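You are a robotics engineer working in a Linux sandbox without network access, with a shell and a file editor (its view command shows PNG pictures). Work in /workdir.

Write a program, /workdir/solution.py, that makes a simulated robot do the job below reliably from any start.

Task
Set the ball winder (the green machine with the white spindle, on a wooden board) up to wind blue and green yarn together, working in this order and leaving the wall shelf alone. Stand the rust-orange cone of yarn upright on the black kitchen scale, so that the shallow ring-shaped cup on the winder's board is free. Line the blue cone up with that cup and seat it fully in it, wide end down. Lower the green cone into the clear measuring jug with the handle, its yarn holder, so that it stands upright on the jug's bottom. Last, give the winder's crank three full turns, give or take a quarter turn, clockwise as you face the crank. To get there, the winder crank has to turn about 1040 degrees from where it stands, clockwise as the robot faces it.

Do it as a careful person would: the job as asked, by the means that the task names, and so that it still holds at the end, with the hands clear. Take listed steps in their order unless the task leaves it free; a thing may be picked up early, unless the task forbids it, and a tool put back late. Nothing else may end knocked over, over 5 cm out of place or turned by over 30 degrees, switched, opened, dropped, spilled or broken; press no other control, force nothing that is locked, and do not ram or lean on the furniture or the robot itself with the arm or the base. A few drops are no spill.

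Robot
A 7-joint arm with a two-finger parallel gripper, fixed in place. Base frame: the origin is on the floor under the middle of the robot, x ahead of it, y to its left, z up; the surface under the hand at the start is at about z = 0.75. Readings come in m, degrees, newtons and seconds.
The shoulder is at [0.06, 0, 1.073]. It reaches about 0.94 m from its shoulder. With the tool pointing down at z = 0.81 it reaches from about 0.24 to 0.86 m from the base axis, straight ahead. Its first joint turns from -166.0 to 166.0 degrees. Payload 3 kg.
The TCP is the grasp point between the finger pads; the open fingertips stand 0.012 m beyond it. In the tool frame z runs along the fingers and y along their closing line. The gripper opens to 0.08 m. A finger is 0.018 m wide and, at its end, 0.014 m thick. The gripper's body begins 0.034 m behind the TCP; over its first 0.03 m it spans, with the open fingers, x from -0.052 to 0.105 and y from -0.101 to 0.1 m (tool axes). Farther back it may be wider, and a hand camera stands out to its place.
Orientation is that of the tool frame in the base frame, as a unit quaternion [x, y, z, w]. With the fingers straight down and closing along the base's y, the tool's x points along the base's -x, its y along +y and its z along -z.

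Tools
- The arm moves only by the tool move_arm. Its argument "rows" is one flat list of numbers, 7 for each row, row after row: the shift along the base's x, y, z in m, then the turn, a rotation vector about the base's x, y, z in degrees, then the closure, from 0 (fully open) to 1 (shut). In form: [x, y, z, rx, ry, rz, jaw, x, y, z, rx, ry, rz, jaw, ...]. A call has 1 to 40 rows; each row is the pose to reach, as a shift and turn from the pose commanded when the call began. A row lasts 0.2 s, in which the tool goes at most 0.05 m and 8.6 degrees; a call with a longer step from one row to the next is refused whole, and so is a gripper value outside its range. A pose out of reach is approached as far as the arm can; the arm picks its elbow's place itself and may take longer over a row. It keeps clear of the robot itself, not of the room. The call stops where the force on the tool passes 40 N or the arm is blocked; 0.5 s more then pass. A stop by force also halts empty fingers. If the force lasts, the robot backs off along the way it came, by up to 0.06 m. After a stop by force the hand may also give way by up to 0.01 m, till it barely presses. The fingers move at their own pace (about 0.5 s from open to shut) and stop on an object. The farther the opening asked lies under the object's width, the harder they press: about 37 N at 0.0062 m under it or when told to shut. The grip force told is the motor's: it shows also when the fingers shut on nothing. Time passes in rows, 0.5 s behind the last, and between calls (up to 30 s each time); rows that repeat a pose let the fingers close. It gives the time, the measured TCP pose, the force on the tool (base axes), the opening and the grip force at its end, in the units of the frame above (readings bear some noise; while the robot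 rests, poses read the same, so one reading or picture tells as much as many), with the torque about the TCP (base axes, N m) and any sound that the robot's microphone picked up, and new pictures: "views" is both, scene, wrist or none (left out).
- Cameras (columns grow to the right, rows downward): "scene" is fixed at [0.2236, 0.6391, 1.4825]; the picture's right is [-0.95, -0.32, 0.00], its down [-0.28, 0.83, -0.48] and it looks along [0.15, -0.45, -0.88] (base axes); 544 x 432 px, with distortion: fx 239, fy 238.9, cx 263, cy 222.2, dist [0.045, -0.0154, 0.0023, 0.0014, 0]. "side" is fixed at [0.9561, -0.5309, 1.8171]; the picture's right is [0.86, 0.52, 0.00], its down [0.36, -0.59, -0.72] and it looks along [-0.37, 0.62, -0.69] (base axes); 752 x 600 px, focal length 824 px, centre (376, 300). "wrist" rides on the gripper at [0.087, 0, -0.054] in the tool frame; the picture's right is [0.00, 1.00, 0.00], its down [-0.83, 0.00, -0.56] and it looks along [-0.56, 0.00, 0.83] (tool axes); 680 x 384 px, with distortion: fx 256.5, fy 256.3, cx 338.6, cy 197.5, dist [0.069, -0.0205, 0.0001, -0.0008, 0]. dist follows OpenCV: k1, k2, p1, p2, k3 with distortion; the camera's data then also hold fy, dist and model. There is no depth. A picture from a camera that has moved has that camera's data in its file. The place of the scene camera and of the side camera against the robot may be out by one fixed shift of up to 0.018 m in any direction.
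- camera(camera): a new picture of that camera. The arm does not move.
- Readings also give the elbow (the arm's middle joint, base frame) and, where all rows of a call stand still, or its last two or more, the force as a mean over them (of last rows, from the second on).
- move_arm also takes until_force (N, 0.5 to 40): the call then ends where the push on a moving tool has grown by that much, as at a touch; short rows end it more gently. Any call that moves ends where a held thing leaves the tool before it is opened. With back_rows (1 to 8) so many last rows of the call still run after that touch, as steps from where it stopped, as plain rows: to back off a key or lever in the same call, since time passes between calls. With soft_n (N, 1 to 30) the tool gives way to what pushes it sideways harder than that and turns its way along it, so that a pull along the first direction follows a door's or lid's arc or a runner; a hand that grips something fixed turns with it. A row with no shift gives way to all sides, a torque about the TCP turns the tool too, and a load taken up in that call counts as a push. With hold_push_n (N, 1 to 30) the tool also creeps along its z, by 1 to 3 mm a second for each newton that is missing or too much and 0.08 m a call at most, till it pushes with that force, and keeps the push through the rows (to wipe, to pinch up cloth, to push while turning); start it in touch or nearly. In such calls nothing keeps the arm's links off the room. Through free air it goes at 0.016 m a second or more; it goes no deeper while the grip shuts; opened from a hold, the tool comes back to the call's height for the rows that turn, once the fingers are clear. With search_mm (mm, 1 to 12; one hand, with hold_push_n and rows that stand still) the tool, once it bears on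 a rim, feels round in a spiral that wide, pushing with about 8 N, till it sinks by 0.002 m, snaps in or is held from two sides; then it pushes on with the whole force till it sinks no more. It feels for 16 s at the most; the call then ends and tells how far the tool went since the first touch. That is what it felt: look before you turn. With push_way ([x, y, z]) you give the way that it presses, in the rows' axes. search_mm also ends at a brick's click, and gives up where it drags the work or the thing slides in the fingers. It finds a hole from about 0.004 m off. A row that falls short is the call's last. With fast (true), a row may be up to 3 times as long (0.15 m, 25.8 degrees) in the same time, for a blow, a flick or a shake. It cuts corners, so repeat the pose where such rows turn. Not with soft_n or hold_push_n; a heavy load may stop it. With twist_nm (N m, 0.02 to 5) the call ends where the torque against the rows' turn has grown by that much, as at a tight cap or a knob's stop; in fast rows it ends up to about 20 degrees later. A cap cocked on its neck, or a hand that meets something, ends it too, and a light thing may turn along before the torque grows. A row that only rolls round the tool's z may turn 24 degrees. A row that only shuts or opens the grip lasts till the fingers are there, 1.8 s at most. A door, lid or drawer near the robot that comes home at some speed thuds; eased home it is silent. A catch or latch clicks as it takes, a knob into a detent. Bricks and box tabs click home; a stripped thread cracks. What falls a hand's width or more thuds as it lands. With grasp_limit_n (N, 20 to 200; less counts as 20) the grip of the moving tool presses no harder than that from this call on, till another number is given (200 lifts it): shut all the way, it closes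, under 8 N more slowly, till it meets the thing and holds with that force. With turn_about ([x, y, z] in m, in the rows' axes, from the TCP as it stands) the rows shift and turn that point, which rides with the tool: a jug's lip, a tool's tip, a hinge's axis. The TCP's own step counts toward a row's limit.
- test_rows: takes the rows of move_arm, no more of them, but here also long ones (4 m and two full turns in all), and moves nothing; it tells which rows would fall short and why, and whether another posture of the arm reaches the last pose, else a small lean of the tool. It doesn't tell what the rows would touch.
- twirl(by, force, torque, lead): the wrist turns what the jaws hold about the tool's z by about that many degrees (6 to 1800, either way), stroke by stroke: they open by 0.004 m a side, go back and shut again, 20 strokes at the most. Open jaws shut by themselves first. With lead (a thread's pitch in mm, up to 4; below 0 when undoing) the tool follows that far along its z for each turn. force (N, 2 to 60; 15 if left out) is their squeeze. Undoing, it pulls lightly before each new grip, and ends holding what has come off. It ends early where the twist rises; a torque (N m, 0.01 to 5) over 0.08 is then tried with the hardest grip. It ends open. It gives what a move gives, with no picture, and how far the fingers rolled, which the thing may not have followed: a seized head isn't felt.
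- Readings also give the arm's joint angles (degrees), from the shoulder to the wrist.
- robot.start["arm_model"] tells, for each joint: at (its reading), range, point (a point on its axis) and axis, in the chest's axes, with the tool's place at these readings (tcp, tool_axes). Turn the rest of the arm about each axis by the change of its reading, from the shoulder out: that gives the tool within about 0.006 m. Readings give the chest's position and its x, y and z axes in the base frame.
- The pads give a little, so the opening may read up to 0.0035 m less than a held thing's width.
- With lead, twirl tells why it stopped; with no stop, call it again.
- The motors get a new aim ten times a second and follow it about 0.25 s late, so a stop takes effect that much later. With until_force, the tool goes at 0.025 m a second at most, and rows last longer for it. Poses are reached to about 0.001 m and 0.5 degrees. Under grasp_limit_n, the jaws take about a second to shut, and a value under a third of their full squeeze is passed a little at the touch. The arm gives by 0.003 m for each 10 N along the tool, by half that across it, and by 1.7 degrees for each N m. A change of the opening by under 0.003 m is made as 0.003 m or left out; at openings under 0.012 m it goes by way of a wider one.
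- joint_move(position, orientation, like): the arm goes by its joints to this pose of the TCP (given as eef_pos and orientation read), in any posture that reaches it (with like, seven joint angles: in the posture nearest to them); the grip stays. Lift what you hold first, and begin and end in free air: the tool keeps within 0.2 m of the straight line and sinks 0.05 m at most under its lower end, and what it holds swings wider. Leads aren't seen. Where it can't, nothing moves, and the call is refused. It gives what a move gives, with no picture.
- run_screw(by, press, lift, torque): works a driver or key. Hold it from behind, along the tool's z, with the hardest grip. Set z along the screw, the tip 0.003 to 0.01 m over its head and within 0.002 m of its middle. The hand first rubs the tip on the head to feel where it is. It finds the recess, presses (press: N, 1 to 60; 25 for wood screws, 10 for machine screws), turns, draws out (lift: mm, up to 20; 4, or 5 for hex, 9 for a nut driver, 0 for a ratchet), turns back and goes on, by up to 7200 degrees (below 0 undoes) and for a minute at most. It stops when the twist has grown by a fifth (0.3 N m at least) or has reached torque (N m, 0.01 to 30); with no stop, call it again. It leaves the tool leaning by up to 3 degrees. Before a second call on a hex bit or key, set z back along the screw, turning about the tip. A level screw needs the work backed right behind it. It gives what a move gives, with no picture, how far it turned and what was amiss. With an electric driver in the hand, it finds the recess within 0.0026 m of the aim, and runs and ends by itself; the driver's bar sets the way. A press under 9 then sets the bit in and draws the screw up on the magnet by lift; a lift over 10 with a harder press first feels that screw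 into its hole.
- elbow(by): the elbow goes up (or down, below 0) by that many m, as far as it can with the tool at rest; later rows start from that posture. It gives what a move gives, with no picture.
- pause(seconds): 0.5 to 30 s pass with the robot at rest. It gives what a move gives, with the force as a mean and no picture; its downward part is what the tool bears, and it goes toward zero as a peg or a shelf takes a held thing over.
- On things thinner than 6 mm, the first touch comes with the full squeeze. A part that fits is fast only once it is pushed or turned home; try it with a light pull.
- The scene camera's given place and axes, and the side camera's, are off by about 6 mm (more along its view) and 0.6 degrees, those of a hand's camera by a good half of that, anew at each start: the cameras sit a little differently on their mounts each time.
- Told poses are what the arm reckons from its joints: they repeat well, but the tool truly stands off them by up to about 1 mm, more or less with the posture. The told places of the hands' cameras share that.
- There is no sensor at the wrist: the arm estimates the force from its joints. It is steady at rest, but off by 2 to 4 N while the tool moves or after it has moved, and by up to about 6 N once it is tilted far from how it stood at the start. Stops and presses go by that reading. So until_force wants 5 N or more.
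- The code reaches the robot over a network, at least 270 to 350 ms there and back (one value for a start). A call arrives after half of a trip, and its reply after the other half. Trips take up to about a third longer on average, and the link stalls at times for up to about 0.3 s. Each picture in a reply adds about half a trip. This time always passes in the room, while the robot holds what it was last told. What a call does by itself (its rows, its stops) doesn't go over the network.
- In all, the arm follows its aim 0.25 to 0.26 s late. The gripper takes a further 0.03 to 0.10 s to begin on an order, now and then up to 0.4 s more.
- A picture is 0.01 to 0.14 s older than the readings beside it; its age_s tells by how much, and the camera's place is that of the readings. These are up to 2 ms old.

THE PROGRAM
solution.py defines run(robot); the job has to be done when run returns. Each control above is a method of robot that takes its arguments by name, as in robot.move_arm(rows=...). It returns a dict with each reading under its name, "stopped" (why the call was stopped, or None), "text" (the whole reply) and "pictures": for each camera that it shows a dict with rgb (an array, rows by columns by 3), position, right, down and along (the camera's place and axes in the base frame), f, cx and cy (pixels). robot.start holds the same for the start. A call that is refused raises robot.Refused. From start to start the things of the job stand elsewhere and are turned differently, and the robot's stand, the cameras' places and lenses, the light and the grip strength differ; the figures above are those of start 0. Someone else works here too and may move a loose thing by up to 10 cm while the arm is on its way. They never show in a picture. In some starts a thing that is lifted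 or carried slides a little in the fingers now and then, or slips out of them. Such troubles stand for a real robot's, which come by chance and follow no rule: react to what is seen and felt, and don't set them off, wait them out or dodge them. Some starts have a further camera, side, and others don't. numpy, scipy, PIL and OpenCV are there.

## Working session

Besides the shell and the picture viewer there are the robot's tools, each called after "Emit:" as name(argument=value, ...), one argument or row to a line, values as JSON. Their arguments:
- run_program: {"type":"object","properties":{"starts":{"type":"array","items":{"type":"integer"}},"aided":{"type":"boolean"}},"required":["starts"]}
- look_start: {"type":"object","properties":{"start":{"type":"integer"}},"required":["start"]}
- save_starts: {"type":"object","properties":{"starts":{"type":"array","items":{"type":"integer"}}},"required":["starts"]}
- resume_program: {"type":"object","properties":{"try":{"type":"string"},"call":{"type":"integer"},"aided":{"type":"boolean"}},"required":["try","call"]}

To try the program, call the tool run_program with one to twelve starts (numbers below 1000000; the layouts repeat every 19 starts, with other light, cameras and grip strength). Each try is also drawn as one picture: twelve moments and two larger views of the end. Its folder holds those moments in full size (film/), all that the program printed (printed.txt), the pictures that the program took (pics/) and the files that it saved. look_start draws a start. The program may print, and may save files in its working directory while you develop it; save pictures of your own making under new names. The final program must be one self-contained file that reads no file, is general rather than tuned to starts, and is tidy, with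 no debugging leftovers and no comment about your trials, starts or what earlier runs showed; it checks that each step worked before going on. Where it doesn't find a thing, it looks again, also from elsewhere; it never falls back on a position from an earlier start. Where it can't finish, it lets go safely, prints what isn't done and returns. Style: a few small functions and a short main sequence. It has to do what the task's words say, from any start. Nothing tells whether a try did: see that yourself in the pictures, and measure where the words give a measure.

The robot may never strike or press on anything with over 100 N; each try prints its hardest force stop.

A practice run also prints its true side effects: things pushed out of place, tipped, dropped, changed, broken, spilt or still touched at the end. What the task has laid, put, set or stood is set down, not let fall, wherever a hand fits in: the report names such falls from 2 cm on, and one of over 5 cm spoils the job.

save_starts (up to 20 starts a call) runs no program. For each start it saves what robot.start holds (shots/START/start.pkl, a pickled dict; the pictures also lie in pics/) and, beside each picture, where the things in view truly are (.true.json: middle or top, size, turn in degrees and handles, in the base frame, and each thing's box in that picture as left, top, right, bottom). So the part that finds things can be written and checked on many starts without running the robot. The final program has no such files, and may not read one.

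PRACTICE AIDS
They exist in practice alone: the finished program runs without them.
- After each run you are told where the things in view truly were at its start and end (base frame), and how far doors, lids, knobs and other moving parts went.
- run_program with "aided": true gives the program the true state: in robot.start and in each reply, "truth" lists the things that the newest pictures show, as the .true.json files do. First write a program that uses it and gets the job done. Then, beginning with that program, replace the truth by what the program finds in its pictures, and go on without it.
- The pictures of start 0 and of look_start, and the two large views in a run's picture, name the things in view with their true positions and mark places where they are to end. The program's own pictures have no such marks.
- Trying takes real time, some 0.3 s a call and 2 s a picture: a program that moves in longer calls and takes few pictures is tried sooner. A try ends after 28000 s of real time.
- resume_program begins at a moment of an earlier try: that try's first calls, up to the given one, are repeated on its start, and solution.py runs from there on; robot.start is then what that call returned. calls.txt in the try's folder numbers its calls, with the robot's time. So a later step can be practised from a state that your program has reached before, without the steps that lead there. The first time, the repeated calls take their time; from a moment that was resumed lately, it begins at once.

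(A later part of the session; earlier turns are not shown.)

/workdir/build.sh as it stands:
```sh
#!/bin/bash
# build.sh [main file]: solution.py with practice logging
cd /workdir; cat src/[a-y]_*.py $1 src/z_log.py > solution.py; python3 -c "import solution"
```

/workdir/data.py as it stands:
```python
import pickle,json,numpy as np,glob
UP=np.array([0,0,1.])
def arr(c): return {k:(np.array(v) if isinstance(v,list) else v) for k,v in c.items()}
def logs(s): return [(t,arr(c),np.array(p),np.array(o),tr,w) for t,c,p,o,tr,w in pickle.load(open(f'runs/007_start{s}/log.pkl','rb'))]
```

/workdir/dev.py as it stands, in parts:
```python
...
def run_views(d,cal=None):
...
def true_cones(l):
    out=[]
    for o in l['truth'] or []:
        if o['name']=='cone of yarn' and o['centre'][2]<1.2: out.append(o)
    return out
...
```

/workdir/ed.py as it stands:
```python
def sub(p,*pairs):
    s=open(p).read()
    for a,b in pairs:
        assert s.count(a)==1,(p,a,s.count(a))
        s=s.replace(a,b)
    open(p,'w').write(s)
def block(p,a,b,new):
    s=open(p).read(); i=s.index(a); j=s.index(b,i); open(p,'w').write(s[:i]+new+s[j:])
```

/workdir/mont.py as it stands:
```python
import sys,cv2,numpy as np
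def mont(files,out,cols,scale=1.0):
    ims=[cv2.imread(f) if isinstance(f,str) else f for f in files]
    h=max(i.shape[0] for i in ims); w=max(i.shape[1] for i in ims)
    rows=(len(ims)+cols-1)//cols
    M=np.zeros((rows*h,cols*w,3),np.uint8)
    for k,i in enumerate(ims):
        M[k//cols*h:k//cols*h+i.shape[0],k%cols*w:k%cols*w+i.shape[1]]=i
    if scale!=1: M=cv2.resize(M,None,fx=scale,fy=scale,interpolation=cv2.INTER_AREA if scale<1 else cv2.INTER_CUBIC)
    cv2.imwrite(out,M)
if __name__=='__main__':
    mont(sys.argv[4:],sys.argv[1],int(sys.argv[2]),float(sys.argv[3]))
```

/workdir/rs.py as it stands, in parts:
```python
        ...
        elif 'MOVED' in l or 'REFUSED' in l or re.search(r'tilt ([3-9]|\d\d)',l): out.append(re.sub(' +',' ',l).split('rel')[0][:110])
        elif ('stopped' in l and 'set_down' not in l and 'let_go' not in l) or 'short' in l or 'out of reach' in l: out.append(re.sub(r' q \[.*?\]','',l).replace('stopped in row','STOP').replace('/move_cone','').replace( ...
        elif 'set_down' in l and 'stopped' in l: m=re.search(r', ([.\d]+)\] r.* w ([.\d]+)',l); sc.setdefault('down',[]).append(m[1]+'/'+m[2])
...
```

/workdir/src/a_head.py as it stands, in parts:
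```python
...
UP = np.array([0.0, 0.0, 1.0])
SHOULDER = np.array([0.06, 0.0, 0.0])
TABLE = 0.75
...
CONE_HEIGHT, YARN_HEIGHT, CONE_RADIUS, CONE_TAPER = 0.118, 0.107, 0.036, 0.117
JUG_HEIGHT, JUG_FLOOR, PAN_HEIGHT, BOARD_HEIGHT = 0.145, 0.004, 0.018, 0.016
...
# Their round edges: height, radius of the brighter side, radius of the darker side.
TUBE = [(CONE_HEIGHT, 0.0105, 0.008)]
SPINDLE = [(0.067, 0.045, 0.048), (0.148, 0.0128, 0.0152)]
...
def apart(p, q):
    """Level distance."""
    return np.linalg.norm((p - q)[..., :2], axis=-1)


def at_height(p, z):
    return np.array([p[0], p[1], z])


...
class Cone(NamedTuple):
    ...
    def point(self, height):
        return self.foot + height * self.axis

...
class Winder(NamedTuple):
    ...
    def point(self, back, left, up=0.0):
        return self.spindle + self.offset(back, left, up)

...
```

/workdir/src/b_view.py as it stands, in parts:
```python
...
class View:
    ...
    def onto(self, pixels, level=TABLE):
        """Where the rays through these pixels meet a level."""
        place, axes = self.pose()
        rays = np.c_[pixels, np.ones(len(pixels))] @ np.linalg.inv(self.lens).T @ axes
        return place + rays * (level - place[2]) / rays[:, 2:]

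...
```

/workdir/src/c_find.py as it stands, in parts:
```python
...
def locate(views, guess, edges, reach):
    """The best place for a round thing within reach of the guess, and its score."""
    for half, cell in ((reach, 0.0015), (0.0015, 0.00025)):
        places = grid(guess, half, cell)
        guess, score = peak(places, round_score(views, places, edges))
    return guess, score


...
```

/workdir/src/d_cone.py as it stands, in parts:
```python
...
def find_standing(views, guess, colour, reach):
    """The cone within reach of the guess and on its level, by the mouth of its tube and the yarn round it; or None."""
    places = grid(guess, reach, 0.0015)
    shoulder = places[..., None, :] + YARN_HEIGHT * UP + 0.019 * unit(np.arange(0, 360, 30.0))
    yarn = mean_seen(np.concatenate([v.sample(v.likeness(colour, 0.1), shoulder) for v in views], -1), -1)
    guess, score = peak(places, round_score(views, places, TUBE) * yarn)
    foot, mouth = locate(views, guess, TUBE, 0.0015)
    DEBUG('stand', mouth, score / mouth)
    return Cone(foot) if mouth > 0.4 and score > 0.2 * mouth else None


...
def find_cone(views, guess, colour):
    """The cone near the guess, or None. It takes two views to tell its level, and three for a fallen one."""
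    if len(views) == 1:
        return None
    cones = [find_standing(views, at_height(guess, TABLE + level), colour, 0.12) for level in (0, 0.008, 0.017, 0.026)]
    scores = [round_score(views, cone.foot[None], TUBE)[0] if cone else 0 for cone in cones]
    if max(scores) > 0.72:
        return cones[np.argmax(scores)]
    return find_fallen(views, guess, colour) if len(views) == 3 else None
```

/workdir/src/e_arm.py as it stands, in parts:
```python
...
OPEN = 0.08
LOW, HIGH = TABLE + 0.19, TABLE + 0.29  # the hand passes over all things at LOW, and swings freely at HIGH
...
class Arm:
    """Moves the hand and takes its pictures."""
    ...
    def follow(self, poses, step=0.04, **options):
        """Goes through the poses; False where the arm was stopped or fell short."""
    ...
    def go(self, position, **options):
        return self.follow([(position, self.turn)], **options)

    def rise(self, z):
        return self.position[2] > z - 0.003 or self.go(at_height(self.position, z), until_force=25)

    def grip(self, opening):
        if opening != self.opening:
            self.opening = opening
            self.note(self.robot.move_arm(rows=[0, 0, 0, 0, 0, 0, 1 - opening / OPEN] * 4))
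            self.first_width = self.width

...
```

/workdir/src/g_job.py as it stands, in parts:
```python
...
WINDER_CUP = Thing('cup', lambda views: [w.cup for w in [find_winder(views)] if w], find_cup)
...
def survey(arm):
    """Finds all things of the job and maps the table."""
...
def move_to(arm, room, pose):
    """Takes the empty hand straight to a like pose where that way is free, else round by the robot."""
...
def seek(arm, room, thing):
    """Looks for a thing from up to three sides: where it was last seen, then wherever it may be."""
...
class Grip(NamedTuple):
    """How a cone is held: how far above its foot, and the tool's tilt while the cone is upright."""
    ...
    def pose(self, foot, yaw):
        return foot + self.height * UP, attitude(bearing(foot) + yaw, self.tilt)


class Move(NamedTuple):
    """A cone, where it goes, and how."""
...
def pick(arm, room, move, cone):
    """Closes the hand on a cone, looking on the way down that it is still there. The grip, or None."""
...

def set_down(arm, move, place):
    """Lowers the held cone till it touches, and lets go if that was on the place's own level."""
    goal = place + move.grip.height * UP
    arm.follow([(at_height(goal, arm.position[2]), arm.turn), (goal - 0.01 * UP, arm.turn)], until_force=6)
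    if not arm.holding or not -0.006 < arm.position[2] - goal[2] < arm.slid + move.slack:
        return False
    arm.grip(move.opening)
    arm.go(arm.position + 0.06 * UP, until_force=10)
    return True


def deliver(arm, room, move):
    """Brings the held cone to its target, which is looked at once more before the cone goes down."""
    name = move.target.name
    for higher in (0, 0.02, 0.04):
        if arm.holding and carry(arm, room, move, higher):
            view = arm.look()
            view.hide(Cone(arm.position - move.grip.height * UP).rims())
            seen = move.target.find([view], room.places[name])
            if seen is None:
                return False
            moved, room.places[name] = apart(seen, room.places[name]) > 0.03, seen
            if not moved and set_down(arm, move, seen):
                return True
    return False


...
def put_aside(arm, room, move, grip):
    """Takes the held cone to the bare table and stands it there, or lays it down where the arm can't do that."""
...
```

Emit:
run_program(
  starts=[17,10,14],
  aided=true,
)

```text
start 17: the program ran to its end; ended at 321 s after 133 calls; force stops 0; side effects: rust cone tipped; picture: runs/015_start17/film.png
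truly, at the start (base frame, m): cone of yarn middle [0.717, 0.605, 0.825], turned -45.0 degrees; kitchen scale pan top [0.196, 0.875, 0.768], turned -45.0 degrees; cone of yarn middle [0.218, 0.39, 0.809], turned 8.0 degrees; cone cup of the ball winder top [0.717, 0.605, 0.766], turned -45.0 degrees; cone of yarn middle [0.292, 0.518, 0.809], turned -88.0 degrees; dye jug top [0.089, 0.539, 0.754], turned 34.0 degrees; winder crank middle [0.548, 0.408, 0.83], turned to 40.0 degrees (shut 0.0, open 360.0); measuring jug middle [0.101, 0.547, 0.822], turned 34.0 degrees
truly, at the end (base frame, m): cone of yarn middle [0.589, 0.713, 0.783], turned -47.0 degrees; kitchen scale pan top [0.196, 0.875, 0.768], turned -45.0 degrees; cone of yarn middle [0.218, 0.39, 0.809], turned 8.0 degrees; cone cup of the ball winder top [0.717, 0.605, 0.766], turned -45.0 degrees; cone of yarn middle [0.292, 0.518, 0.809], turned -88.0 degrees; dye jug top [0.089, 0.539, 0.754], turned 34.0 degrees; winder crank middle [0.548, 0.408, 0.83], turned to 40.0 degrees (shut 0.0, open 360.0); counter key middle [0.437, 0.482, 0.807], slid to -0.0 (shut 0.0, open 0.005); number wheel middle [0.418, 0.495, 0.777], turned to -0.0 degrees (shut 0.0, open 360.0); row counter middle [0.424, 0.495, 0.775], turned -45.0 degrees; winder spindle middle [0.611, 0.499, 0.838], turned to 200.0 degrees (shut 0.0, open 360.0); weaving comb middle [0.529, 0.615, 0.758], turned -45.0 degrees; rubber stamp middle [0.502, 0.729, 0.789], turned -45.0 degrees; index card middle [0.279, 0.661, 0.75], turned -45.0 degrees; ink pad middle [0.374, 0.771, 0.758], turned -45.0 degrees; water beaker middle [0.594, 0.792, 0.797], turned -45.0 degrees
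truly, parts that move: winder crank turns from 0 (shut) to 360 (open) degrees: 40 at the start, 40 to 40 on the way, 40 at the end; counter key slides from 0 (shut) to 5 (open) mm: -0 at the start, -0 to -0 on the way, -0 at the end; kitchen scale tare button slides from 0 (shut) to 2 (open) mm: -0 at the start, -0 to -0 on the way, -0 at the end; number wheel turns from 0 (shut) to 360 (open) degrees: -0 at the start, -0 to -0 on the way, -0 at the end; winder spindle turns from 0 (shut) to 360 (open) degrees: 200 at the start, 200 to 200 on the way, 200 at the end; yellow weft row slides from 0 (shut) to 90 (open) mm: 60 at the start, 60 to 60 on the way, 60 at the end; carder feed roller turns from 0 (shut) to 360 (open) degrees: 0 at the start, 0 to 0 on the way, 0 at the end
stopped, the rust cone would not stand in its place; not done: rust cone onto the scale; blue cone into the cup; green cone into the jug; three turns of the crank
calls 133 pics 39 clock 321.1 cpu 69

start 10: the program ran to its end; ended at 483 s after 212 calls; force stops 2, the hardest at 40 N; side effects: none; picture: runs/015_start10/film.png
truly, at the start (base frame, m): cone of yarn middle [0.885, -0.28, 0.825], turned -90.0 degrees; kitchen scale pan top [0.708, 0.28, 0.768], turned -90.0 degrees; cone of yarn middle [0.347, -0.055, 0.809], turned 167.0 degrees; cone cup of the ball winder top [0.885, -0.28, 0.766], turned -90.0 degrees; cone of yarn middle [0.376, 0.044, 0.809], turned 91.0 degrees; dye jug top [0.358, 0.262, 0.754], turned -99.0 degrees; winder crank middle [0.626, -0.299, 0.83], turned to 40.0 degrees (shut 0.0, open 360.0); measuring jug middle [0.356, 0.248, 0.822], turned -99.0 degrees; kitchen scale tare button middle [0.604, 0.225, 0.769], slid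 to -0.0 (shut 0.0, open 0.002); index card middle [0.615, 0.07, 0.75], turned -90.0 degrees; counter key middle [0.6, -0.168, 0.807], slid to -0.0 (shut 0.0, open 0.005); kitchen scale middle [0.69, 0.28, 0.759], turned -90.0 degrees; number wheel middle [0.596, -0.146, 0.777], turned to -0.0 degrees (shut 0.0, open 360.0); ink pad middle [0.76, 0.08, 0.758], turned -90.0 degrees; row counter middle [0.6, -0.15, 0.775], turned -90.0 degrees; sponge middle [0.37, 0.39, 0.766]
truly, at the end (base frame, m): cone of yarn middle [0.709, 0.282, 0.827], turned -58.0 degrees; kitchen scale pan top [0.708, 0.28, 0.768], turned -90.0 degrees; cone of yarn middle [0.885, -0.279, 0.825], turned 19.0 degrees; cone of yarn middle [0.36, 0.262, 0.813], turned 46.0 degrees; dye jug top [0.359, 0.262, 0.754], turned -100.0 degrees; winder crank middle [0.626, -0.287, 0.836], turned to 1094.1 degrees (shut 0.0, open 360.0); winder spindle middle [0.735, -0.28, 0.838], turned to 5470.7 degrees (shut 0.0, open 360.0); counter key middle [0.6, -0.168, 0.807], slid to -0.0 (shut 0.0, open 0.005); lap loom middle [0.76, -0.51, 0.767], turned -90.0 degrees; row counter middle [0.6, -0.15, 0.775], turned -90.0 degrees; number wheel middle [0.596, -0.146, 0.777], turned to -0.0 degrees (shut 0.0, open 360.0); yellow weft row middle [0.773, -0.51, 0.781], slid to 0.06 (shut 0.0, open 0.09); weaving comb middle [0.76, -0.14, 0.755], turned -90.0 degrees; stirring stick middle [0.815, -0.153, 1.235], turned -90.0 degrees; rubber stamp middle [0.82, -0.04, 0.789], turned -90.0 degrees; folded calico middle [0.624, -0.73, 0.755], its own corners [[0.561, -0.638, 0.753], [0.559, -0.818, 0.754], [0.565, -0.82, 0.759], [0.564, -0.64, 0.759]], 54% lying open
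truly, parts that move: winder crank turns from 0 (shut) to 360 (open) degrees: 40 at the start, 40 to 1094.1 on the way, 1094.1 at the end; kitchen scale tare button slides from 0 (shut) to 2 (open) mm: -0 at the start, -0 to -0 on the way, -0 at the end; counter key slides from 0 (shut) to 5 (open) mm: -0 at the start, -0 to -0 on the way, -0 at the end; number wheel turns from 0 (shut) to 360 (open) degrees: -0 at the start, -0 to -0 on the way, -0 at the end; winder spindle turns from 0 (shut) to 360 (open) degrees: 200 at the start, 200 to 5470.7 on the way, 5470.7 at the end; button box lid turns from 0 (shut) to 100 (open) degrees: -0 at the start, -0 to -0 on the way, -0 at the end; yellow weft row slides from 0 (shut) to 90 (open) mm: 60 at the start, 60 to 60 on the way, 60 at the end; carder feed roller turns from 0 (shut) to 360 (open) degrees: 0 at the start, 0 to 0 on the way, 0 at the end
done: rust cone onto the scale
done: blue cone into the cup
done: green cone into the jug
done: three turns of the crank
calls 212 pics 45 clock 482.4 cpu 29

start 14: the program ran to its end; ended at 466 s after 214 calls; force stops 1, the hardest at 40 N; side effects: none; picture: runs/015_start14/film.png
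truly, at the start (base frame, m): cone of yarn middle [0.357, -0.824, 0.825], turned -135.0 degrees; kitchen scale pan top [0.628, -0.303, 0.768], turned -135.0 degrees; cone of yarn middle [0.063, -0.48, 0.809], turned 119.0 degrees; cone cup of the ball winder top [0.357, -0.824, 0.766], turned -135.0 degrees; cone of yarn middle [0.214, -0.266, 0.809], turned -164.0 degrees; dye jug top [0.362, -0.083, 0.754], turned -137.0 degrees; winder crank middle [0.161, -0.654, 0.83], turned to 40.0 degrees (shut 0.0, open 360.0); stirring stick middle [0.398, -0.684, 1.235], turned -135.0 degrees; index card middle [0.414, -0.385, 0.75], turned -135.0 degrees; glass storage jar middle [0.601, -0.601, 1.312], turned -135.0 degrees; counter key middle [0.235, -0.543, 0.807], slid to -0.0 (shut 0.0, open 0.005); measuring jug middle [0.351, -0.093, 0.822], turned -137.0 degrees; cone of yarn middle [0.692, -0.508, 1.289], turned -135.0 degrees; kitchen scale tare button middle [0.515, -0.268, 0.769], slid to -0.0 (shut 0.0, open 0.002); number wheel middle [0.248, -0.525, 0.777], turned to -0.0 degrees (shut 0.0, open 360.0); row counter middle [0.247, -0.53, 0.775], turned -135.0 degrees
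truly, at the end (base frame, m): cone of yarn middle [0.63, -0.303, 0.827], turned -101.0 degrees; kitchen scale pan top [0.628, -0.303, 0.768], turned -135.0 degrees; cone of yarn middle [0.356, -0.824, 0.825], turned 119.0 degrees; cone cup of the ball winder top [0.357, -0.824, 0.766], turned -135.0 degrees; cone of yarn middle [0.362, -0.08, 0.813], turned -37.0 degrees; dye jug top [0.361, -0.082, 0.754], turned -136.0 degrees; winder crank middle [0.168, -0.646, 0.836], turned to 1096.0 degrees (shut 0.0, open 360.0); winder spindle middle [0.251, -0.718, 0.838], turned to 5479.9 degrees (shut 0.0, open 360.0); counter key middle [0.235, -0.543, 0.807], slid to -0.0 (shut 0.0, open 0.005); lap loom middle [0.106, -0.898, 0.767], turned -135.0 degrees; row counter middle [0.247, -0.53, 0.775], turned -135.0 degrees; number wheel middle [0.248, -0.525, 0.777], turned to -0.0 degrees (shut 0.0, open 360.0); yellow weft row middle [0.115, -0.907, 0.781], slid to 0.06 (shut 0.0, open 0.09); weaving comb middle [0.368, -0.636, 0.755], turned -135.0 degrees; stirring stick middle [0.398, -0.684, 1.235], turned -135.0 degrees; folded calico middle [-0.146, -0.958, 0.755], its own corners [[-0.125, -0.848, 0.753], [-0.254, -0.974, 0.754], [-0.251, -0.98, 0.759], [-0.125, -0.851, 0.759]], 54% lying open
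truly, parts that move: winder crank turns from 0 (shut) to 360 (open) degrees: 40 at the start, 40 to 1096 on the way, 1096 at the end; counter key slides from 0 (shut) to 5 (open) mm: -0 at the start, -0 to -0 on the way, -0 at the end; kitchen scale tare button slides from 0 (shut) to 2 (open) mm: -0 at the start, -0 to -0 on the way, -0 at the end; number wheel turns from 0 (shut) to 360 (open) degrees: -0 at the start, -0 to -0 on the way, -0 at the end; winder spindle turns from 0 (shut) to 360 (open) degrees: 200 at the start, 200 to 5479.9 on the way, 5479.9 at the end; button box lid turns from 0 (shut) to 100 (open) degrees: -0 at the start, -0 to -0 on the way, -0 at the end; yellow weft row slides from 0 (shut) to 90 (open) mm: 60 at the start, 60 to 60 on the way, 60 at the end; carder feed roller turns from 0 (shut) to 360 (open) degrees: 0 at the start, 0 to 0 on the way, 0 at the end
done: rust cone onto the scale
done: blue cone into the cup
done: green cone into the jug
done: three turns of the crank
calls 214 pics 53 clock 465.8 cpu 37
```

```bash
cd /workdir && python3 rs.py 015
```

```text
== 015_start10 calls 212 pics 45 clock 482.4 cpu 29 | winds 4 picks 3
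   pan 0.43 0.79 | jug 0.15 0.19 | margin 3.33 9.34 | down 0.862/0.0532 0.859/0.0535 0.861/0.0504 0.861/0.0594 | cup 0.55 0.68 | knob 0.47 0.5
   123 t264 4 wind/turn_crank [0.609,-0.288,0.772] r0.62 tw27 ti20 w 0.0258 F [2.2,-0.3,1.7] STOP 1: the force on the tool changed by as m
   150 t335 7 wind/turn_crank [0.609,-0.298,0.771] r0.62 tw28 ti20 w 0.0157 F [1.2,-0.5,-0.5] STOP 7: the force on the tool changed by as 
   189 t433 7 wind/turn_crank [0.61,-0.264,0.846] r0.61 tw25 ti20 w 0.0157 F [1.1,0.3,-3.3] STOP 2: the force on the tool changed by as mu
== 015_start14 calls 214 pics 53 clock 465.8 cpu 37 | winds 2 picks 4
   pan 0.41 0.42 | jug 0.21 0.25 | margin -0.05 2.67 | down 0.853/0.0554 0.854/0.0551 0.854/0.0551 0.86/0.054 0.857/0.054 0.861/0.0515 | cup 0.63 0.69 | knob 0.54 0.82
   54 t113 3 pick [0.628,-0.302,0.874] r0.64 tw180 ti-33 w 0.0799 F [-1.1,-2.2,1.0] STOP 2: the force on the tool changed by as much as wa
   109 joint_move REFUSED it found no way there; nothing moved
   167 t352 4 wind/turn_crank [0.149,-0.639,0.771] r0.64 tw37 ti20 w 0.0256 F [-0.5,-3.7,3.5] STOP 1: the force on the tool changed by as 
== 015_start17 calls 133 pics 39 clock 321.1 cpu 69 | winds 0 picks 1
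   pan 0.81 0.84 | jug 0.24 | margin -1000.0 -1000.0 | fallen 1.38 1.38
   8 joint_move REFUSED it found no way there; nothing moved
   9 t13 7 swing/travel/sweep [-0.089,0.268,1.15] r0.31 tw0 ti-8 w 0.08 F [0.0,0.4,-0.9]  out of reach,approached as far as the arm can: r
   29 t61 23 carry/deliver [0.589,0.623,0.871] r0.82 tw180 ti-33 w 0.0 F [0.3,0.7,0.6] STOP 6: LOST is now the me 
    cone [0.589 0.713 0.783] tilt 101 yaw -47.0 
    MOVED weaving comb [0.53 0.615 0.755] -> [0.529 0.615 0.758]
    cone [0.589 0.713 0.783] tilt 101 yaw -47.0 
   43 t98 15 travel/move_to/pick [0.467,0.541,0.939] r0.68 tw167 ti33 w 0.08 F [-0.6,1.0,0.0]  out of reach,approached as far as the arm c
    cone [0.589 0.713 0.783] tilt 101 yaw -47.0 
    MOVED pen pot [0.671 0.743 0.799] -> [0.673 0.768 0.799]
   58 t136 14 travel/move_to/pick [0.471,0.543,0.941] r0.68 tw164 ti33 w 0.08 F [-1.2,0.9,0.8]  out of reach,approached as far as the arm 
    cone [0.589 0.713 0.783] tilt 101 yaw -47.0 
   73 t173 14 travel/move_to/pick [0.468,0.542,0.94] r0.68 tw165 ti33 w 0.08 F [-2.1,1.9,0.0]  out of reach,approached as far as the arm c
    cone [0.589 0.713 0.783] tilt 101 yaw -47.0 
   88 t210 15 travel/move_to/pick [0.47,0.543,0.94] r0.68 tw165 ti33 w 0.08 F [-0.7,0.5,0.4]  out of reach,approached as far as the arm ca
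    cone [0.589 0.713 0.783] tilt 101 yaw -47.0 
   103 t248 14 travel/move_to/pick [0.47,0.544,0.94] r0.68 tw165 ti32 w 0.08 F [-2.0,2.0,-1.6]  out of reach,approached as far as the arm 
    cone [0.589 0.713 0.783] tilt 101 yaw -47.0 
   118 t285 14 travel/move_to/pick [0.472,0.546,0.94] r0.68 tw165 ti32 w 0.08 F [-2.3,0.0,0.9]  out of reach,approached as far as the arm 
    cone [0.589 0.713 0.783] tilt 101 yaw -47.0 
   133 t321 14 travel/move_to/pick [0.471,0.544,0.939] r0.68 tw165 ti32 w 0.08 F [-1.4,0.6,0.4]  out of reach,approached as far as the arm
```

```bash
cd /workdir && sed -n '/^2[6-9] /,/^60 /p' runs/015_start14/log.txt | grep -v "margin\|PIC\|look_down\|stand\|cone \[ 0.06\|cone \[ 0.21\|crank\|\. pan" | sed -E 's/ q \[[^]]*\]//; s/\/move_cone//; s/move_ //; s/, /,/g; s/ +/ /g' | cut -c1-130 | uniq | head -60; sed -n '/^28 /,/^31 /p' runs/015_start17/log.txt | cut -c1-260; grep -A3 "^29 " runs/015_start17/calls.txt | cut -c1-600
```

```text
26 t53 9 travel/move_to/pick [0.335,-0.533,1.04] r0.60 tw180 ti-34 w 0.0799 F [-0.8,-2.4,-1.9] 
27 t55 joint 0 swing/travel/move_to [0.262,-0.566,1.04] r0.60 tw190 ti-33 w 0.0799 F [-0.8,-0.2,-0.4] 
28 t58 12 travel/move_to/pick [0.353,-0.823,0.909] r0.87 tw190 ti-33 w 0.0799 F [-2.5,-0.5,-0.3] 
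 cone [ 0.357 -0.824 0.825] tilt 0 yaw -135.0 rel [ 4. -1. -84.]
30 t62 3 pick [0.355,-0.824,0.85] r0.88 tw190 ti-33 w 0.0799 F [-0.6,-2.2,0.7] 
 cone [ 0.357 -0.824 0.825] tilt 0 yaw -135.0 rel [ 2. 0. -25.]
32 t65 4 grip/pick [0.355,-0.824,0.85] r0.88 tw190 ti-33 w 0.0554 F [-0.7,-2.3,0.5] 
33 t76 38 carry/deliver [0.628,-0.303,0.874] r0.64 tw180 ti-33 w 0.0554 F [-0.9,-1.2,-1.4] 
34 t78 2 carry/deliver [0.628,-0.303,0.874] r0.64 tw180 ti-33 w 0.0554 F [-2.0,-2.9,-1.3] 
 cone [ 0.629 -0.301 0.848] tilt 1 yaw -103.0 rel [ 1. 2. -26.]
36 t81 3 set_down/deliver [0.629,-0.299,0.853] r0.64 tw180 ti-33 w 0.0554 F [-0.8,-1.7,0.6] stopped in row 3: the force on the too
37 t83 4 carry/deliver [0.628,-0.299,0.894] r0.64 tw180 ti-33 w 0.0551 F [0.4,-3.0,-2.2] 
 cone [ 0.629 -0.298 0.867] tilt 0 yaw -105.0 rel [ 1. 1. -27.]
39 t86 4 set_down/deliver [0.629,-0.304,0.854] r0.64 tw180 ti-33 w 0.0551 F [-1.8,-2.4,-0.5] stopped in row 4: the force on the to
40 t89 5 carry/deliver [0.628,-0.303,0.915] r0.64 tw180 ti-33 w 0.0551 F [-2.0,-1.8,-1.6] 
 cone [ 0.629 -0.301 0.888] tilt 1 yaw -105.0 rel [ 1. 2. -27.]
42 t93 4 set_down/deliver [0.628,-0.303,0.854] r0.64 tw180 ti-33 w 0.0551 F [0.3,-3.3,-1.1] stopped in row 4: the force on the too
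43 t95 4 grip/set_down/deliver [0.627,-0.303,0.854] r0.64 tw180 ti-33 w 0.0799 F [0.6,-3.9,0.1] 
44 t98 3 set_down/deliver [0.627,-0.303,0.914] r0.64 tw180 ti-33 w 0.0799 F [0.1,-2.5,0.3] 
45 t101 2 rise [0.627,-0.303,0.94] r0.64 tw180 ti-33 w 0.0799 F [0.8,-2.4,-0.7] 
 cone [ 0.628 -0.302 0.827] tilt 0 yaw -105.0 rel [ 36. -19. -182.]
 cone [ 0.628 -0.302 0.827] tilt 0 yaw -105.0 rel [ 37. -18. -184.]
 cone [ 0.628 -0.302 0.827] tilt 0 yaw -105.0 rel [ 44. -132. -183.]
52 t110 6 move_to/pick [0.628,-0.304,0.91] r0.64 tw180 ti-33 w 0.0799 F [-0.3,-2.1,1.2] 
 cone [ 0.59 -0.26 0.827] tilt 0 yaw -100.0 rel [-38. 44. -83.]
54 t113 3 pick [0.628,-0.302,0.874] r0.64 tw180 ti-33 w 0.0799 F [-1.1,-2.2,1.0] stopped in row 2: the force on the tool changed b
55 t117 3 rise [0.627,-0.303,0.94] r0.64 tw180 ti-33 w 0.0799 F [0.3,-2.4,-1.0] 
 cone [ 0.59 -0.26 0.827] tilt 0 yaw -100.0 rel [ -1. 23. -183.]
28 t57 move_ 4 grip/pick/move_cone [0.719, 0.604, 0.852] r0.89 tw180 ti-33 w 0.0552 F [-2.3, -2.4, 4.2] q [31, 79, 27, 39, -37, 34, -168]  
29 t61 move_ 23 carry/deliver/move_cone [0.589, 0.623, 0.871] r0.82 tw180 ti-33 w 0.0 F [0.3, 0.7, 0.6] q [29, 55, 24, 80, -45, 19, -152] stopped in row 6: the held thing left the tool; the commanded pose is now the me 
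30 t65 move_ 3 rise/move_cone [0.589, 0.622, 0.94] r0.82 tw180 ti-33 w 0.0 F [-1.5, 0.2, 0.6] q [26, 49, 29, 82, -42, 24, -155]  
31 t67 move_ 4 grip/look_down/seek [0.588, 0.623, 0.94] r0.82 tw180 ti-33 w 0.08 F [-1.6, 0.2, 0.7] q [26, 49, 29, 82, -42, 24, -155]  
29 65.0 s move_arm
30 67.1 s move_arm
31 70.9 s move_arm
32 71.3 s camera
```

```bash
cd /workdir && ls runs/015_start17 runs/015_start17/film; grep -B2 -A1 "^12[1-4] \|^150 \|^189 " runs/015_start10/log.txt | sed -E 's/\/turn_crank//; s/move_ //; s/, /,/g' | cut -c1-200
```

```text
runs/015_start17:
calls.txt
film
film.png
log.pkl
log.txt
pics
printed.txt
solution.py

runs/015_start17/film:
00_0s.png
01_19s.png
02_44s.png
03_65s.png
04_91s.png
05_112s.png
06_136s.png
07_166s.png
08_203s.png
09_241s.png
10_285s.png
11_321s.png
119 t254 4 wind [0.61,-0.317,0.817] r0.63 tw30 ti20 w 0.0258 F [1.9,0.7,-1.4] q [-37,34,6,114,38,24,-64]  
120 t257 7 wind [0.61,-0.311,0.789] r0.63 tw30 ti20 w 0.0157 F [-1.6,0.2,2.4] q [-41,38,9,110,41,30,-67]  
121 t259 4 wind [0.611,-0.31,0.789] r0.63 tw29 ti20 w 0.0255 F [0.3,0.5,-1.5] q [-37,37,8,114,39,21,-66]  
122 t262 7 wind [0.609,-0.288,0.771] r0.62 tw27 ti20 w 0.0157 F [6.1,-10.3,-4.6] q [-41,39,12,113,43,25,-68]  
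123 t264 4 wind [0.609,-0.288,0.772] r0.62 tw27 ti20 w 0.0258 F [2.2,-0.3,1.7] q [-41,39,11,113,43,25,-68] stopped in row 1: the force on the tool changed by as much as was asked; the com 
124 t266 4 grip/wind [0.609,-0.285,0.773] r0.62 tw27 ti20 w 0.0291 F [-0.8,3.5,5.2] q [-40,39,11,113,43,26,-67]  
125 t273 6 rise/wind [0.609,-0.286,0.939] r0.62 tw27 ti20 w 0.0297 F [1.3,2.0,-3.0] q [-38,19,7,117,35,41,-55]  
--
148 t330 7 wind [0.609,-0.314,0.792] r0.63 tw30 ti20 w 0.0157 F [-0.7,-3.1,2.0] q [-46,38,14,111,37,28,-64]  
149 t332 4 wind [0.609,-0.311,0.793] r0.63 tw29 ti20 w 0.0258 F [1.0,1.2,-1.0] q [-41,37,11,115,34,20,-62]  
150 t335 7 wind [0.609,-0.298,0.771] r0.62 tw28 ti20 w 0.0157 F [1.2,-0.5,-0.5] q [-44,40,15,113,37,24,-64] stopped in row 7: the force on the tool changed by as much as was asked; the com 
151 t337 4 grip/wind [0.608,-0.297,0.772] r0.62 tw27 ti20 w 0.0297 F [1.4,1.4,-0.7] q [-44,40,15,113,37,23,-64]  
--
187 t429 7 wind [0.61,-0.264,0.848] r0.61 tw26 ti20 w 0.0157 F [0.4,3.8,-1.7] q [-43,28,15,119,36,29,-58]  
188 t432 4 wind [0.61,-0.266,0.845] r0.61 tw25 ti20 w 0.0255 F [0.6,1.6,-3.5] q [-39,27,13,122,33,20,-56]  
189 t433 7 wind [0.61,-0.264,0.846] r0.61 tw25 ti20 w 0.0157 F [1.1,0.3,-3.3] q [-39,27,13,122,33,20,-56] stopped in row 2: the force on the tool changed by as much as was asked; the com 
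190 t434 4 grip/wind [0.61,-0.264,0.846] r0.61 tw25 ti20 w 0.0297 F [2.1,1.1,-3.6] q [-39,27,13,122,33,20,-56]  
```

```bash
cd /workdir && sed -n '/^52 /,/^55 /p' runs/015_start14/log.txt | cut -c1-110; cat > c24.py <<'E'
from dev import *
import dev
dev.DEBUG=lambda *a:None
for d in sys.argv[1:]:
    V,L=run_views(d); res=[]
    for k in range(len(L)-1):
        if L[k]['who'][0]=='look_down' and L[k+1]['who'][0]=='look_down' and 'see_crank' not in L[k]['who']:
            g=V[k].onto(np.array([[338,197.]]))[0]
            o=[o for o in true_cones(L[k]) if apart(np.array(o['centre']),g)<.06 and o['tilt']<3]
            if not o or apart(V[k].told[0],V[k+1].told[0])>.2: continue
            foot=np.array(o[0]['centre'])-.059*UP; dz=np.arange(-16,13,2)*.001
            s=[locate(V[k:k+2],foot+z*UP,TUBE,.009)[1] for z in dz]
            res.append(f'{dz[np.argmax(s)]*1000:.0f}:{max(s):.2f}/{s[8]:.2f}/{s[0]:.2f}')
    print(d,*res)
E
python3 c24.py 015_start14 015_start17 015_start10 014_start0 014_start11 013_start1
```

```text
52 t110 move_ 6 move_to/pick/move_cone [0.628, -0.304, 0.91] r0.64 tw180 ti-33 w 0.0799 F [-0.3, -2.1, 1.2] q 
53 PIC 19 still_there pick move_cone
      cone [ 0.59  -0.26   0.827] tilt 0 yaw -100.0 rel [-38.  44. -83.]
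      cone [ 0.063 -0.48   0.809] tilt 0 yaw 119.0 rel [-565. -176. -101.]
      cone [ 0.214 -0.266  0.809] tilt 0 yaw -164.0 rel [-414.   38. -101.]
      crank 40.0
        . stand 0.49 0.27
54 t113 move_ 3 pick/move_cone [0.628, -0.302, 0.874] r0.64 tw180 ti-33 w 0.0799 F [-1.1, -2.2, 1.0] q [-29, 2
55 t117 move_ 3 rise/move_cone [0.627, -0.303, 0.94] r0.64 tw180 ti-33 w 0.0799 F [0.3, -2.4, -1.0] q [-39, 19
015_start14 -4:0.91/0.89/0.60 8:0.91/0.91/0.91 -8:0.90/0.86/0.67 8:0.91/0.91/0.91 -4:0.91/0.91/0.65 8:0.91/0.91/0.91 -6:0.90/0.87/0.65 0:0.91/0.91/0.63 10:0.91/0.91/0.91 -4:0.91/0.90/0.61 -2:0.90/0.89/0.70 12:0.91/0.91/0.91 0:0.87/0.87/0.60
015_start17 -4:0.91/0.89/0.68
015_start10 -2:0.91/0.90/0.54 8:0.91/0.91/0.91 -6:0.90/0.88/0.59 -4:0.90/0.90/0.67 10:0.91/0.91/0.91 -2:0.91/0.91/0.63 -4:0.89/0.88/0.69 6:0.91/0.91/0.91 -4:0.88/0.88/0.52
014_start0 -4:0.91/0.89/0.59 4:0.91/0.91/0.91 -6:0.90/0.89/0.58 0:0.91/0.91/0.62 10:0.91/0.91/0.91 -4:0.91/0.90/0.60 -6:0.89/0.88/0.63 8:0.91/0.91/0.91 -6:0.89/0.86/0.54
014_start11 -4:0.91/0.90/0.59 12:0.91/0.91/0.91 -6:0.90/0.89/0.53 2:0.91/0.91/0.61 8:0.91/0.91/0.90 -4:0.91/0.90/0.60 -4:0.91/0.91/0.65 12:0.91/0.91/0.90 -4:0.88/0.86/0.53
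013_start1 -2:0.91/0.90/0.54 12:0.91/0.91/0.91 -4:0.90/0.90/0.56 2:0.91/0.91/0.63 -6:0.90/0.90/0.64 2:0.91/0.91/0.71 6:0.91/0.91/0.91 -2:0.91/0.91/0.68 10:0.91/0.91/0.91 -2:0.91/0.90/0.62 10:0.91/0.91/0.91 -2:0.91/0.91/0.62
```

```bash
cd /workdir && for d in runs/01[2-5]_*; do echo -n "$(basename $d): "; awk '/PIC/{w=$4} /\. stand/{ if(w=="still_there"||w=="sweep") printf "%s%s/%s ", substr(w,1,2),$3,$4}' $d/log.txt | tr ' ' '\n' | sort -t/ -k1.3n | head -3 | tr '\n' ' '; echo -n " | "; awk '/PIC/{w=$4} /\. stand/{ if(w=="still_there"||w=="sweep") printf "%s%s/%s ", substr(w,1,2),$3,$4}' $d/log.txt | tr ' ' '\n' | sort -t/ -k2n | head -3 | tr '\n' ' '; echo; done
```

```text
012_start10: sw0.91/0.85 sw0.93/0.77  | sw0.93/0.77 sw0.91/0.85 
013_start1: st0.69/0.88 st0.69/0.91 st0.7/0.86  | st0.79/0.57 st0.81/0.58 st0.75/0.64 
013_start10: st0.59/0.74 st0.6/0.84 st0.62/0.86  | st0.73/0.57 st0.8/0.61 st0.76/0.71 
013_start14: st0.78/0.64 st0.79/0.62 st0.8/0.68  | st0.79/0.62 st0.82/0.63 st0.78/0.64 
014_start0: st0.71/0.68 st0.74/0.9 st0.74/0.91  | st0.83/0.67 st0.71/0.68 sw0.91/0.7 
014_start11: st0.46/0.62 st0.75/0.68 st0.81/0.83  | st0.46/0.62 sw0.89/0.65 st0.75/0.68 
014_start17: st0.78/0.74 st0.78/0.81 st0.83/0.82  | sw0.9/0.7 st0.78/0.74 sw0.92/0.77 
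015_start10: st0.63/0.64 st0.69/0.86 st0.74/0.89  | st0.63/0.64 st0.8/0.66 st0.83/0.73 
015_start14: st0.46/0.64 st0.49/0.27 st0.71/0.68  | st0.49/0.27 st0.79/0.58 st0.46/0.64 
015_start17: st0.74/0.76 st0.83/0.7 sw0.91/0.7  | st0.83/0.7 sw0.91/0.7 st0.74/0.76 
```

```bash
cd /workdir && python3 - <<'E'
from ed import *
sub('src/a_head.py',("TUBE = [(CONE_HEIGHT, 0.0105, 0.008)]","TUBE = [(0.115, 0.0105, 0.008)]"))
sub('src/d_cone.py',("for level in (0, 0.008, 0.017, 0.026)]","for level in (0, BOARD_HEIGHT + 0.001)]"),("score > 0.2 * mouth","score > 0.42 * mouth"))
block('src/g_job.py',"def set_down","def deliver",'''def set_down(arm, move, place):
    """Lowers the held cone till it touches, and lets go if that was on the place's own level."""
    goal = place + move.grip.height * UP
    touched = not arm.follow([(at_height(goal, arm.position[2]), arm.turn), (goal - 0.025 * UP, arm.turn)], until_force=6)
    if not (touched and arm.holding and arm.position[2] < goal[2] + arm.slid + move.slack):
        return False
    arm.grip(move.opening)
    arm.go(arm.position + 0.06 * UP, until_force=10)
    return True


''')
E
cat > exp_slip.py <<'E'

def run(robot):
    arm = Arm(robot); room = survey(arm); w = room.winder
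    move = Move('blue', WINDER_CUP, 0.011, Grip(0.092, -33)); grip = move.grip
    A, B = w.point(-0.24, -0.02), w.point(-0.24, -0.3)
    def true_cone():
        r = robot.camera(camera='wrist')
        cs = [o for o in r['truth'] if o['name'] == 'cone of yarn' and apart(np.array(o['centre']), room.places['green cone']) > 0.02 and apart(np.array(o['centre']), room.places['cup']) > 0.03]
        return min(cs, key=lambda o: apart(np.array(o['centre']), arm.position)) if cs else None
    foot = room.places['blue cone']; rng = np.random.default_rng(int(foot[0] * 1e6))
    n = 0
    for trial in range(36):
        clear = (0.015, 0.028, 0.045, 0.06)[n % 4]
        p, t = grip.pose(foot, 180 if apart(foot, SHOULDER) > 0.42 else 0)
        move_to(arm, room, (p + 0.06 * UP, t)); arm.grip(OPEN); arm.follow([(p, t)], until_force=8); arm.grip(0)
        goal = A if apart(foot, A) > apart(foot, B) else B
        if arm.holding:
            w0 = arm.width
            arm.follow([(p + clear * UP, t), (goal + (grip.height + clear) * UP, t)], step=0.032)
            if arm.holding:
                print(trial, 'c', clear, 'kept, slid', round(arm.slid * 1000))
                arm.go(goal + (grip.height - 0.01) * UP, until_force=6); arm.grip(OPEN); arm.go(arm.position + 0.06 * UP)
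                foot = goal; room.places['blue cone'] = foot
                if arm.slid < 0: pass
                continue
            stop = arm.position.copy()
            arm.grip(OPEN); arm.rise(LOW + 0.05); o = true_cone(); n += 1
            print(trial, 'c', clear, 'LOST after', round(apart(stop, p) * 1000), 'mm; cone', o and (round(apart(np.array(o['centre']), p) * 1000), o['tilt']))
            room.places['blue cone'] = at_height(stop, TABLE)
        else:
            print(trial, 'missed'); arm.grip(OPEN); arm.rise(LOW + 0.05); o = true_cone()
        if o and o['tilt'] < 3:
            foot = at_height(o['centre'], TABLE); room.places['blue cone'] = foot; continue
        for _ in range(5):
            cone = seek(arm, room, move.cone)
            print('   seen tilt', round(cone.tilt))
            if cone.tilt < 10: break
            g = pick(arm, room, move, cone); print('   picked', g)
            if arm.holding: put_aside(arm, room, move, g); room.places['blue cone'] = at_height(arm.position, TABLE)
            arm.rise(LOW)
        else: return
        foot = cone.foot
E
./build.sh exp_slip.py
```

```text
(no output)
```

Emit:
run_program(
  starts=[10],
  aided=true,
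)

```text
start 10: the program ran to its end; ended at 902 s after 364 calls; force stops 0; side effects: none; picture: runs/016_start10/film.png
truly, at the start (base frame, m): cone of yarn middle [0.885, -0.28, 0.825], turned -90.0 degrees; kitchen scale pan top [0.708, 0.28, 0.768], turned -90.0 degrees; cone of yarn middle [0.347, -0.055, 0.809], turned 167.0 degrees; cone cup of the ball winder top [0.885, -0.28, 0.766], turned -90.0 degrees; cone of yarn middle [0.376, 0.044, 0.809], turned 91.0 degrees; dye jug top [0.358, 0.262, 0.754], turned -99.0 degrees; winder crank middle [0.626, -0.299, 0.83], turned to 40.0 degrees (shut 0.0, open 360.0); measuring jug middle [0.356, 0.248, 0.822], turned -99.0 degrees; kitchen scale tare button middle [0.604, 0.225, 0.769], slid to -0.0 (shut 0.0, open 0.002); index card middle [0.615, 0.07, 0.75], turned -90.0 degrees; counter key middle [0.6, -0.168, 0.807], slid to -0.0 (shut 0.0, open 0.005); kitchen scale middle [0.69, 0.28, 0.759], turned -90.0 degrees; number wheel middle [0.596, -0.146, 0.777], turned to -0.0 degrees (shut 0.0, open 360.0); ink pad middle [0.76, 0.08, 0.758], turned -90.0 degrees; row counter middle [0.6, -0.15, 0.775], turned -90.0 degrees; sponge middle [0.37, 0.39, 0.766]
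truly, at the end (base frame, m): cone of yarn middle [0.885, -0.28, 0.825], turned -90.0 degrees; kitchen scale pan top [0.708, 0.28, 0.768], turned -90.0 degrees; cone of yarn middle [0.494, -0.58, 0.809], turned 100.0 degrees; cone cup of the ball winder top [0.885, -0.28, 0.766], turned -90.0 degrees; cone of yarn middle [0.376, 0.044, 0.809], turned 91.0 degrees; dye jug top [0.358, 0.262, 0.754], turned -99.0 degrees; winder crank middle [0.626, -0.299, 0.83], turned to 40.0 degrees (shut 0.0, open 360.0); folded calico middle [0.624, -0.73, 0.755], its own corners [[0.561, -0.638, 0.753], [0.559, -0.818, 0.754], [0.565, -0.82, 0.759], [0.564, -0.64, 0.759]], 54% lying open; lap loom middle [0.76, -0.51, 0.767], turned -90.0 degrees; yellow weft row middle [0.772, -0.51, 0.781], slid to 0.06 (shut 0.0, open 0.09); winder spindle middle [0.735, -0.28, 0.838], turned to 200.0 degrees (shut 0.0, open 360.0); canvas storage bin middle [0.471, -0.972, 0.865], turned -90.0 degrees; counter key middle [0.6, -0.168, 0.807], slid to -0.0 (shut 0.0, open 0.005)
truly, parts that move: winder crank turns from 0 (shut) to 360 (open) degrees: 40 at the start, 40 to 40 on the way, 40 at the end; kitchen scale tare button slides from 0 (shut) to 2 (open) mm: -0 at the start, -0 to -0 on the way, -0 at the end; counter key slides from 0 (shut) to 5 (open) mm: -0 at the start, -0 to -0 on the way, -0 at the end; number wheel turns from 0 (shut) to 360 (open) degrees: -0 at the start, -0 to -0 on the way, -0 at the end; winder spindle turns from 0 (shut) to 360 (open) degrees: 200 at the start, 200 to 200 on the way, 200 at the end; button box lid turns from 0 (shut) to 100 (open) degrees: -0 at the start, -0 to -0 on the way, -0 at the end; yellow weft row slides from 0 (shut) to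 90 (open) mm: 60 at the start, 60 to 60 on the way, 60 at the end
0 c 0.015 kept, slid 0
1 c 0.015 kept, slid 0
2 c 0.015 kept, slid 0
3 c 0.015 kept, slid 0
4 c 0.015 kept, slid 142
5 missed
6 c 0.015 kept, slid 25
7 c 0.015 kept, slid 0
8 missed
9 c 0.015 kept, slid 0
10 c 0.015 kept, slid 22
11 missed
12 c 0.015 kept, slid 0
13 c 0.015 kept, slid 0
14 c 0.015 kept, slid 23
15 c 0.015 kept, slid 0
16 c 0.015 kept, slid 5
17 c 0.015 kept, slid 4
18 missed
19 c 0.015 kept, slid 0
20 c 0.015 kept, slid 5
21 c 0.015 kept, slid 23
22 c 0.015 kept, slid 0
23 c 0.015 kept, slid 0
24 c 0.015 kept, slid 0
25 missed
   seen tilt 96
   picked Grip(height=0.092, tilt=-80)
   seen tilt 0
26 c 0.015 kept, slid 0
27 c 0.015 kept, slid 0
28 c 0.015 kept, slid 0
29 c 0.015 LOST after 121 mm; cone (27, 0)
30 c 0.028 LOST after 253 mm; cone (202, 0)
31 c 0.045 kept, slid 0
32 c 0.045 kept, slid 0
33 c 0.045 LOST after 280 mm; cone (216, 0)
34 c 0.06 kept, slid 0
35 c 0.06 kept, slid 0
calls 364 pics 21 clock 901.9 cpu 17
```

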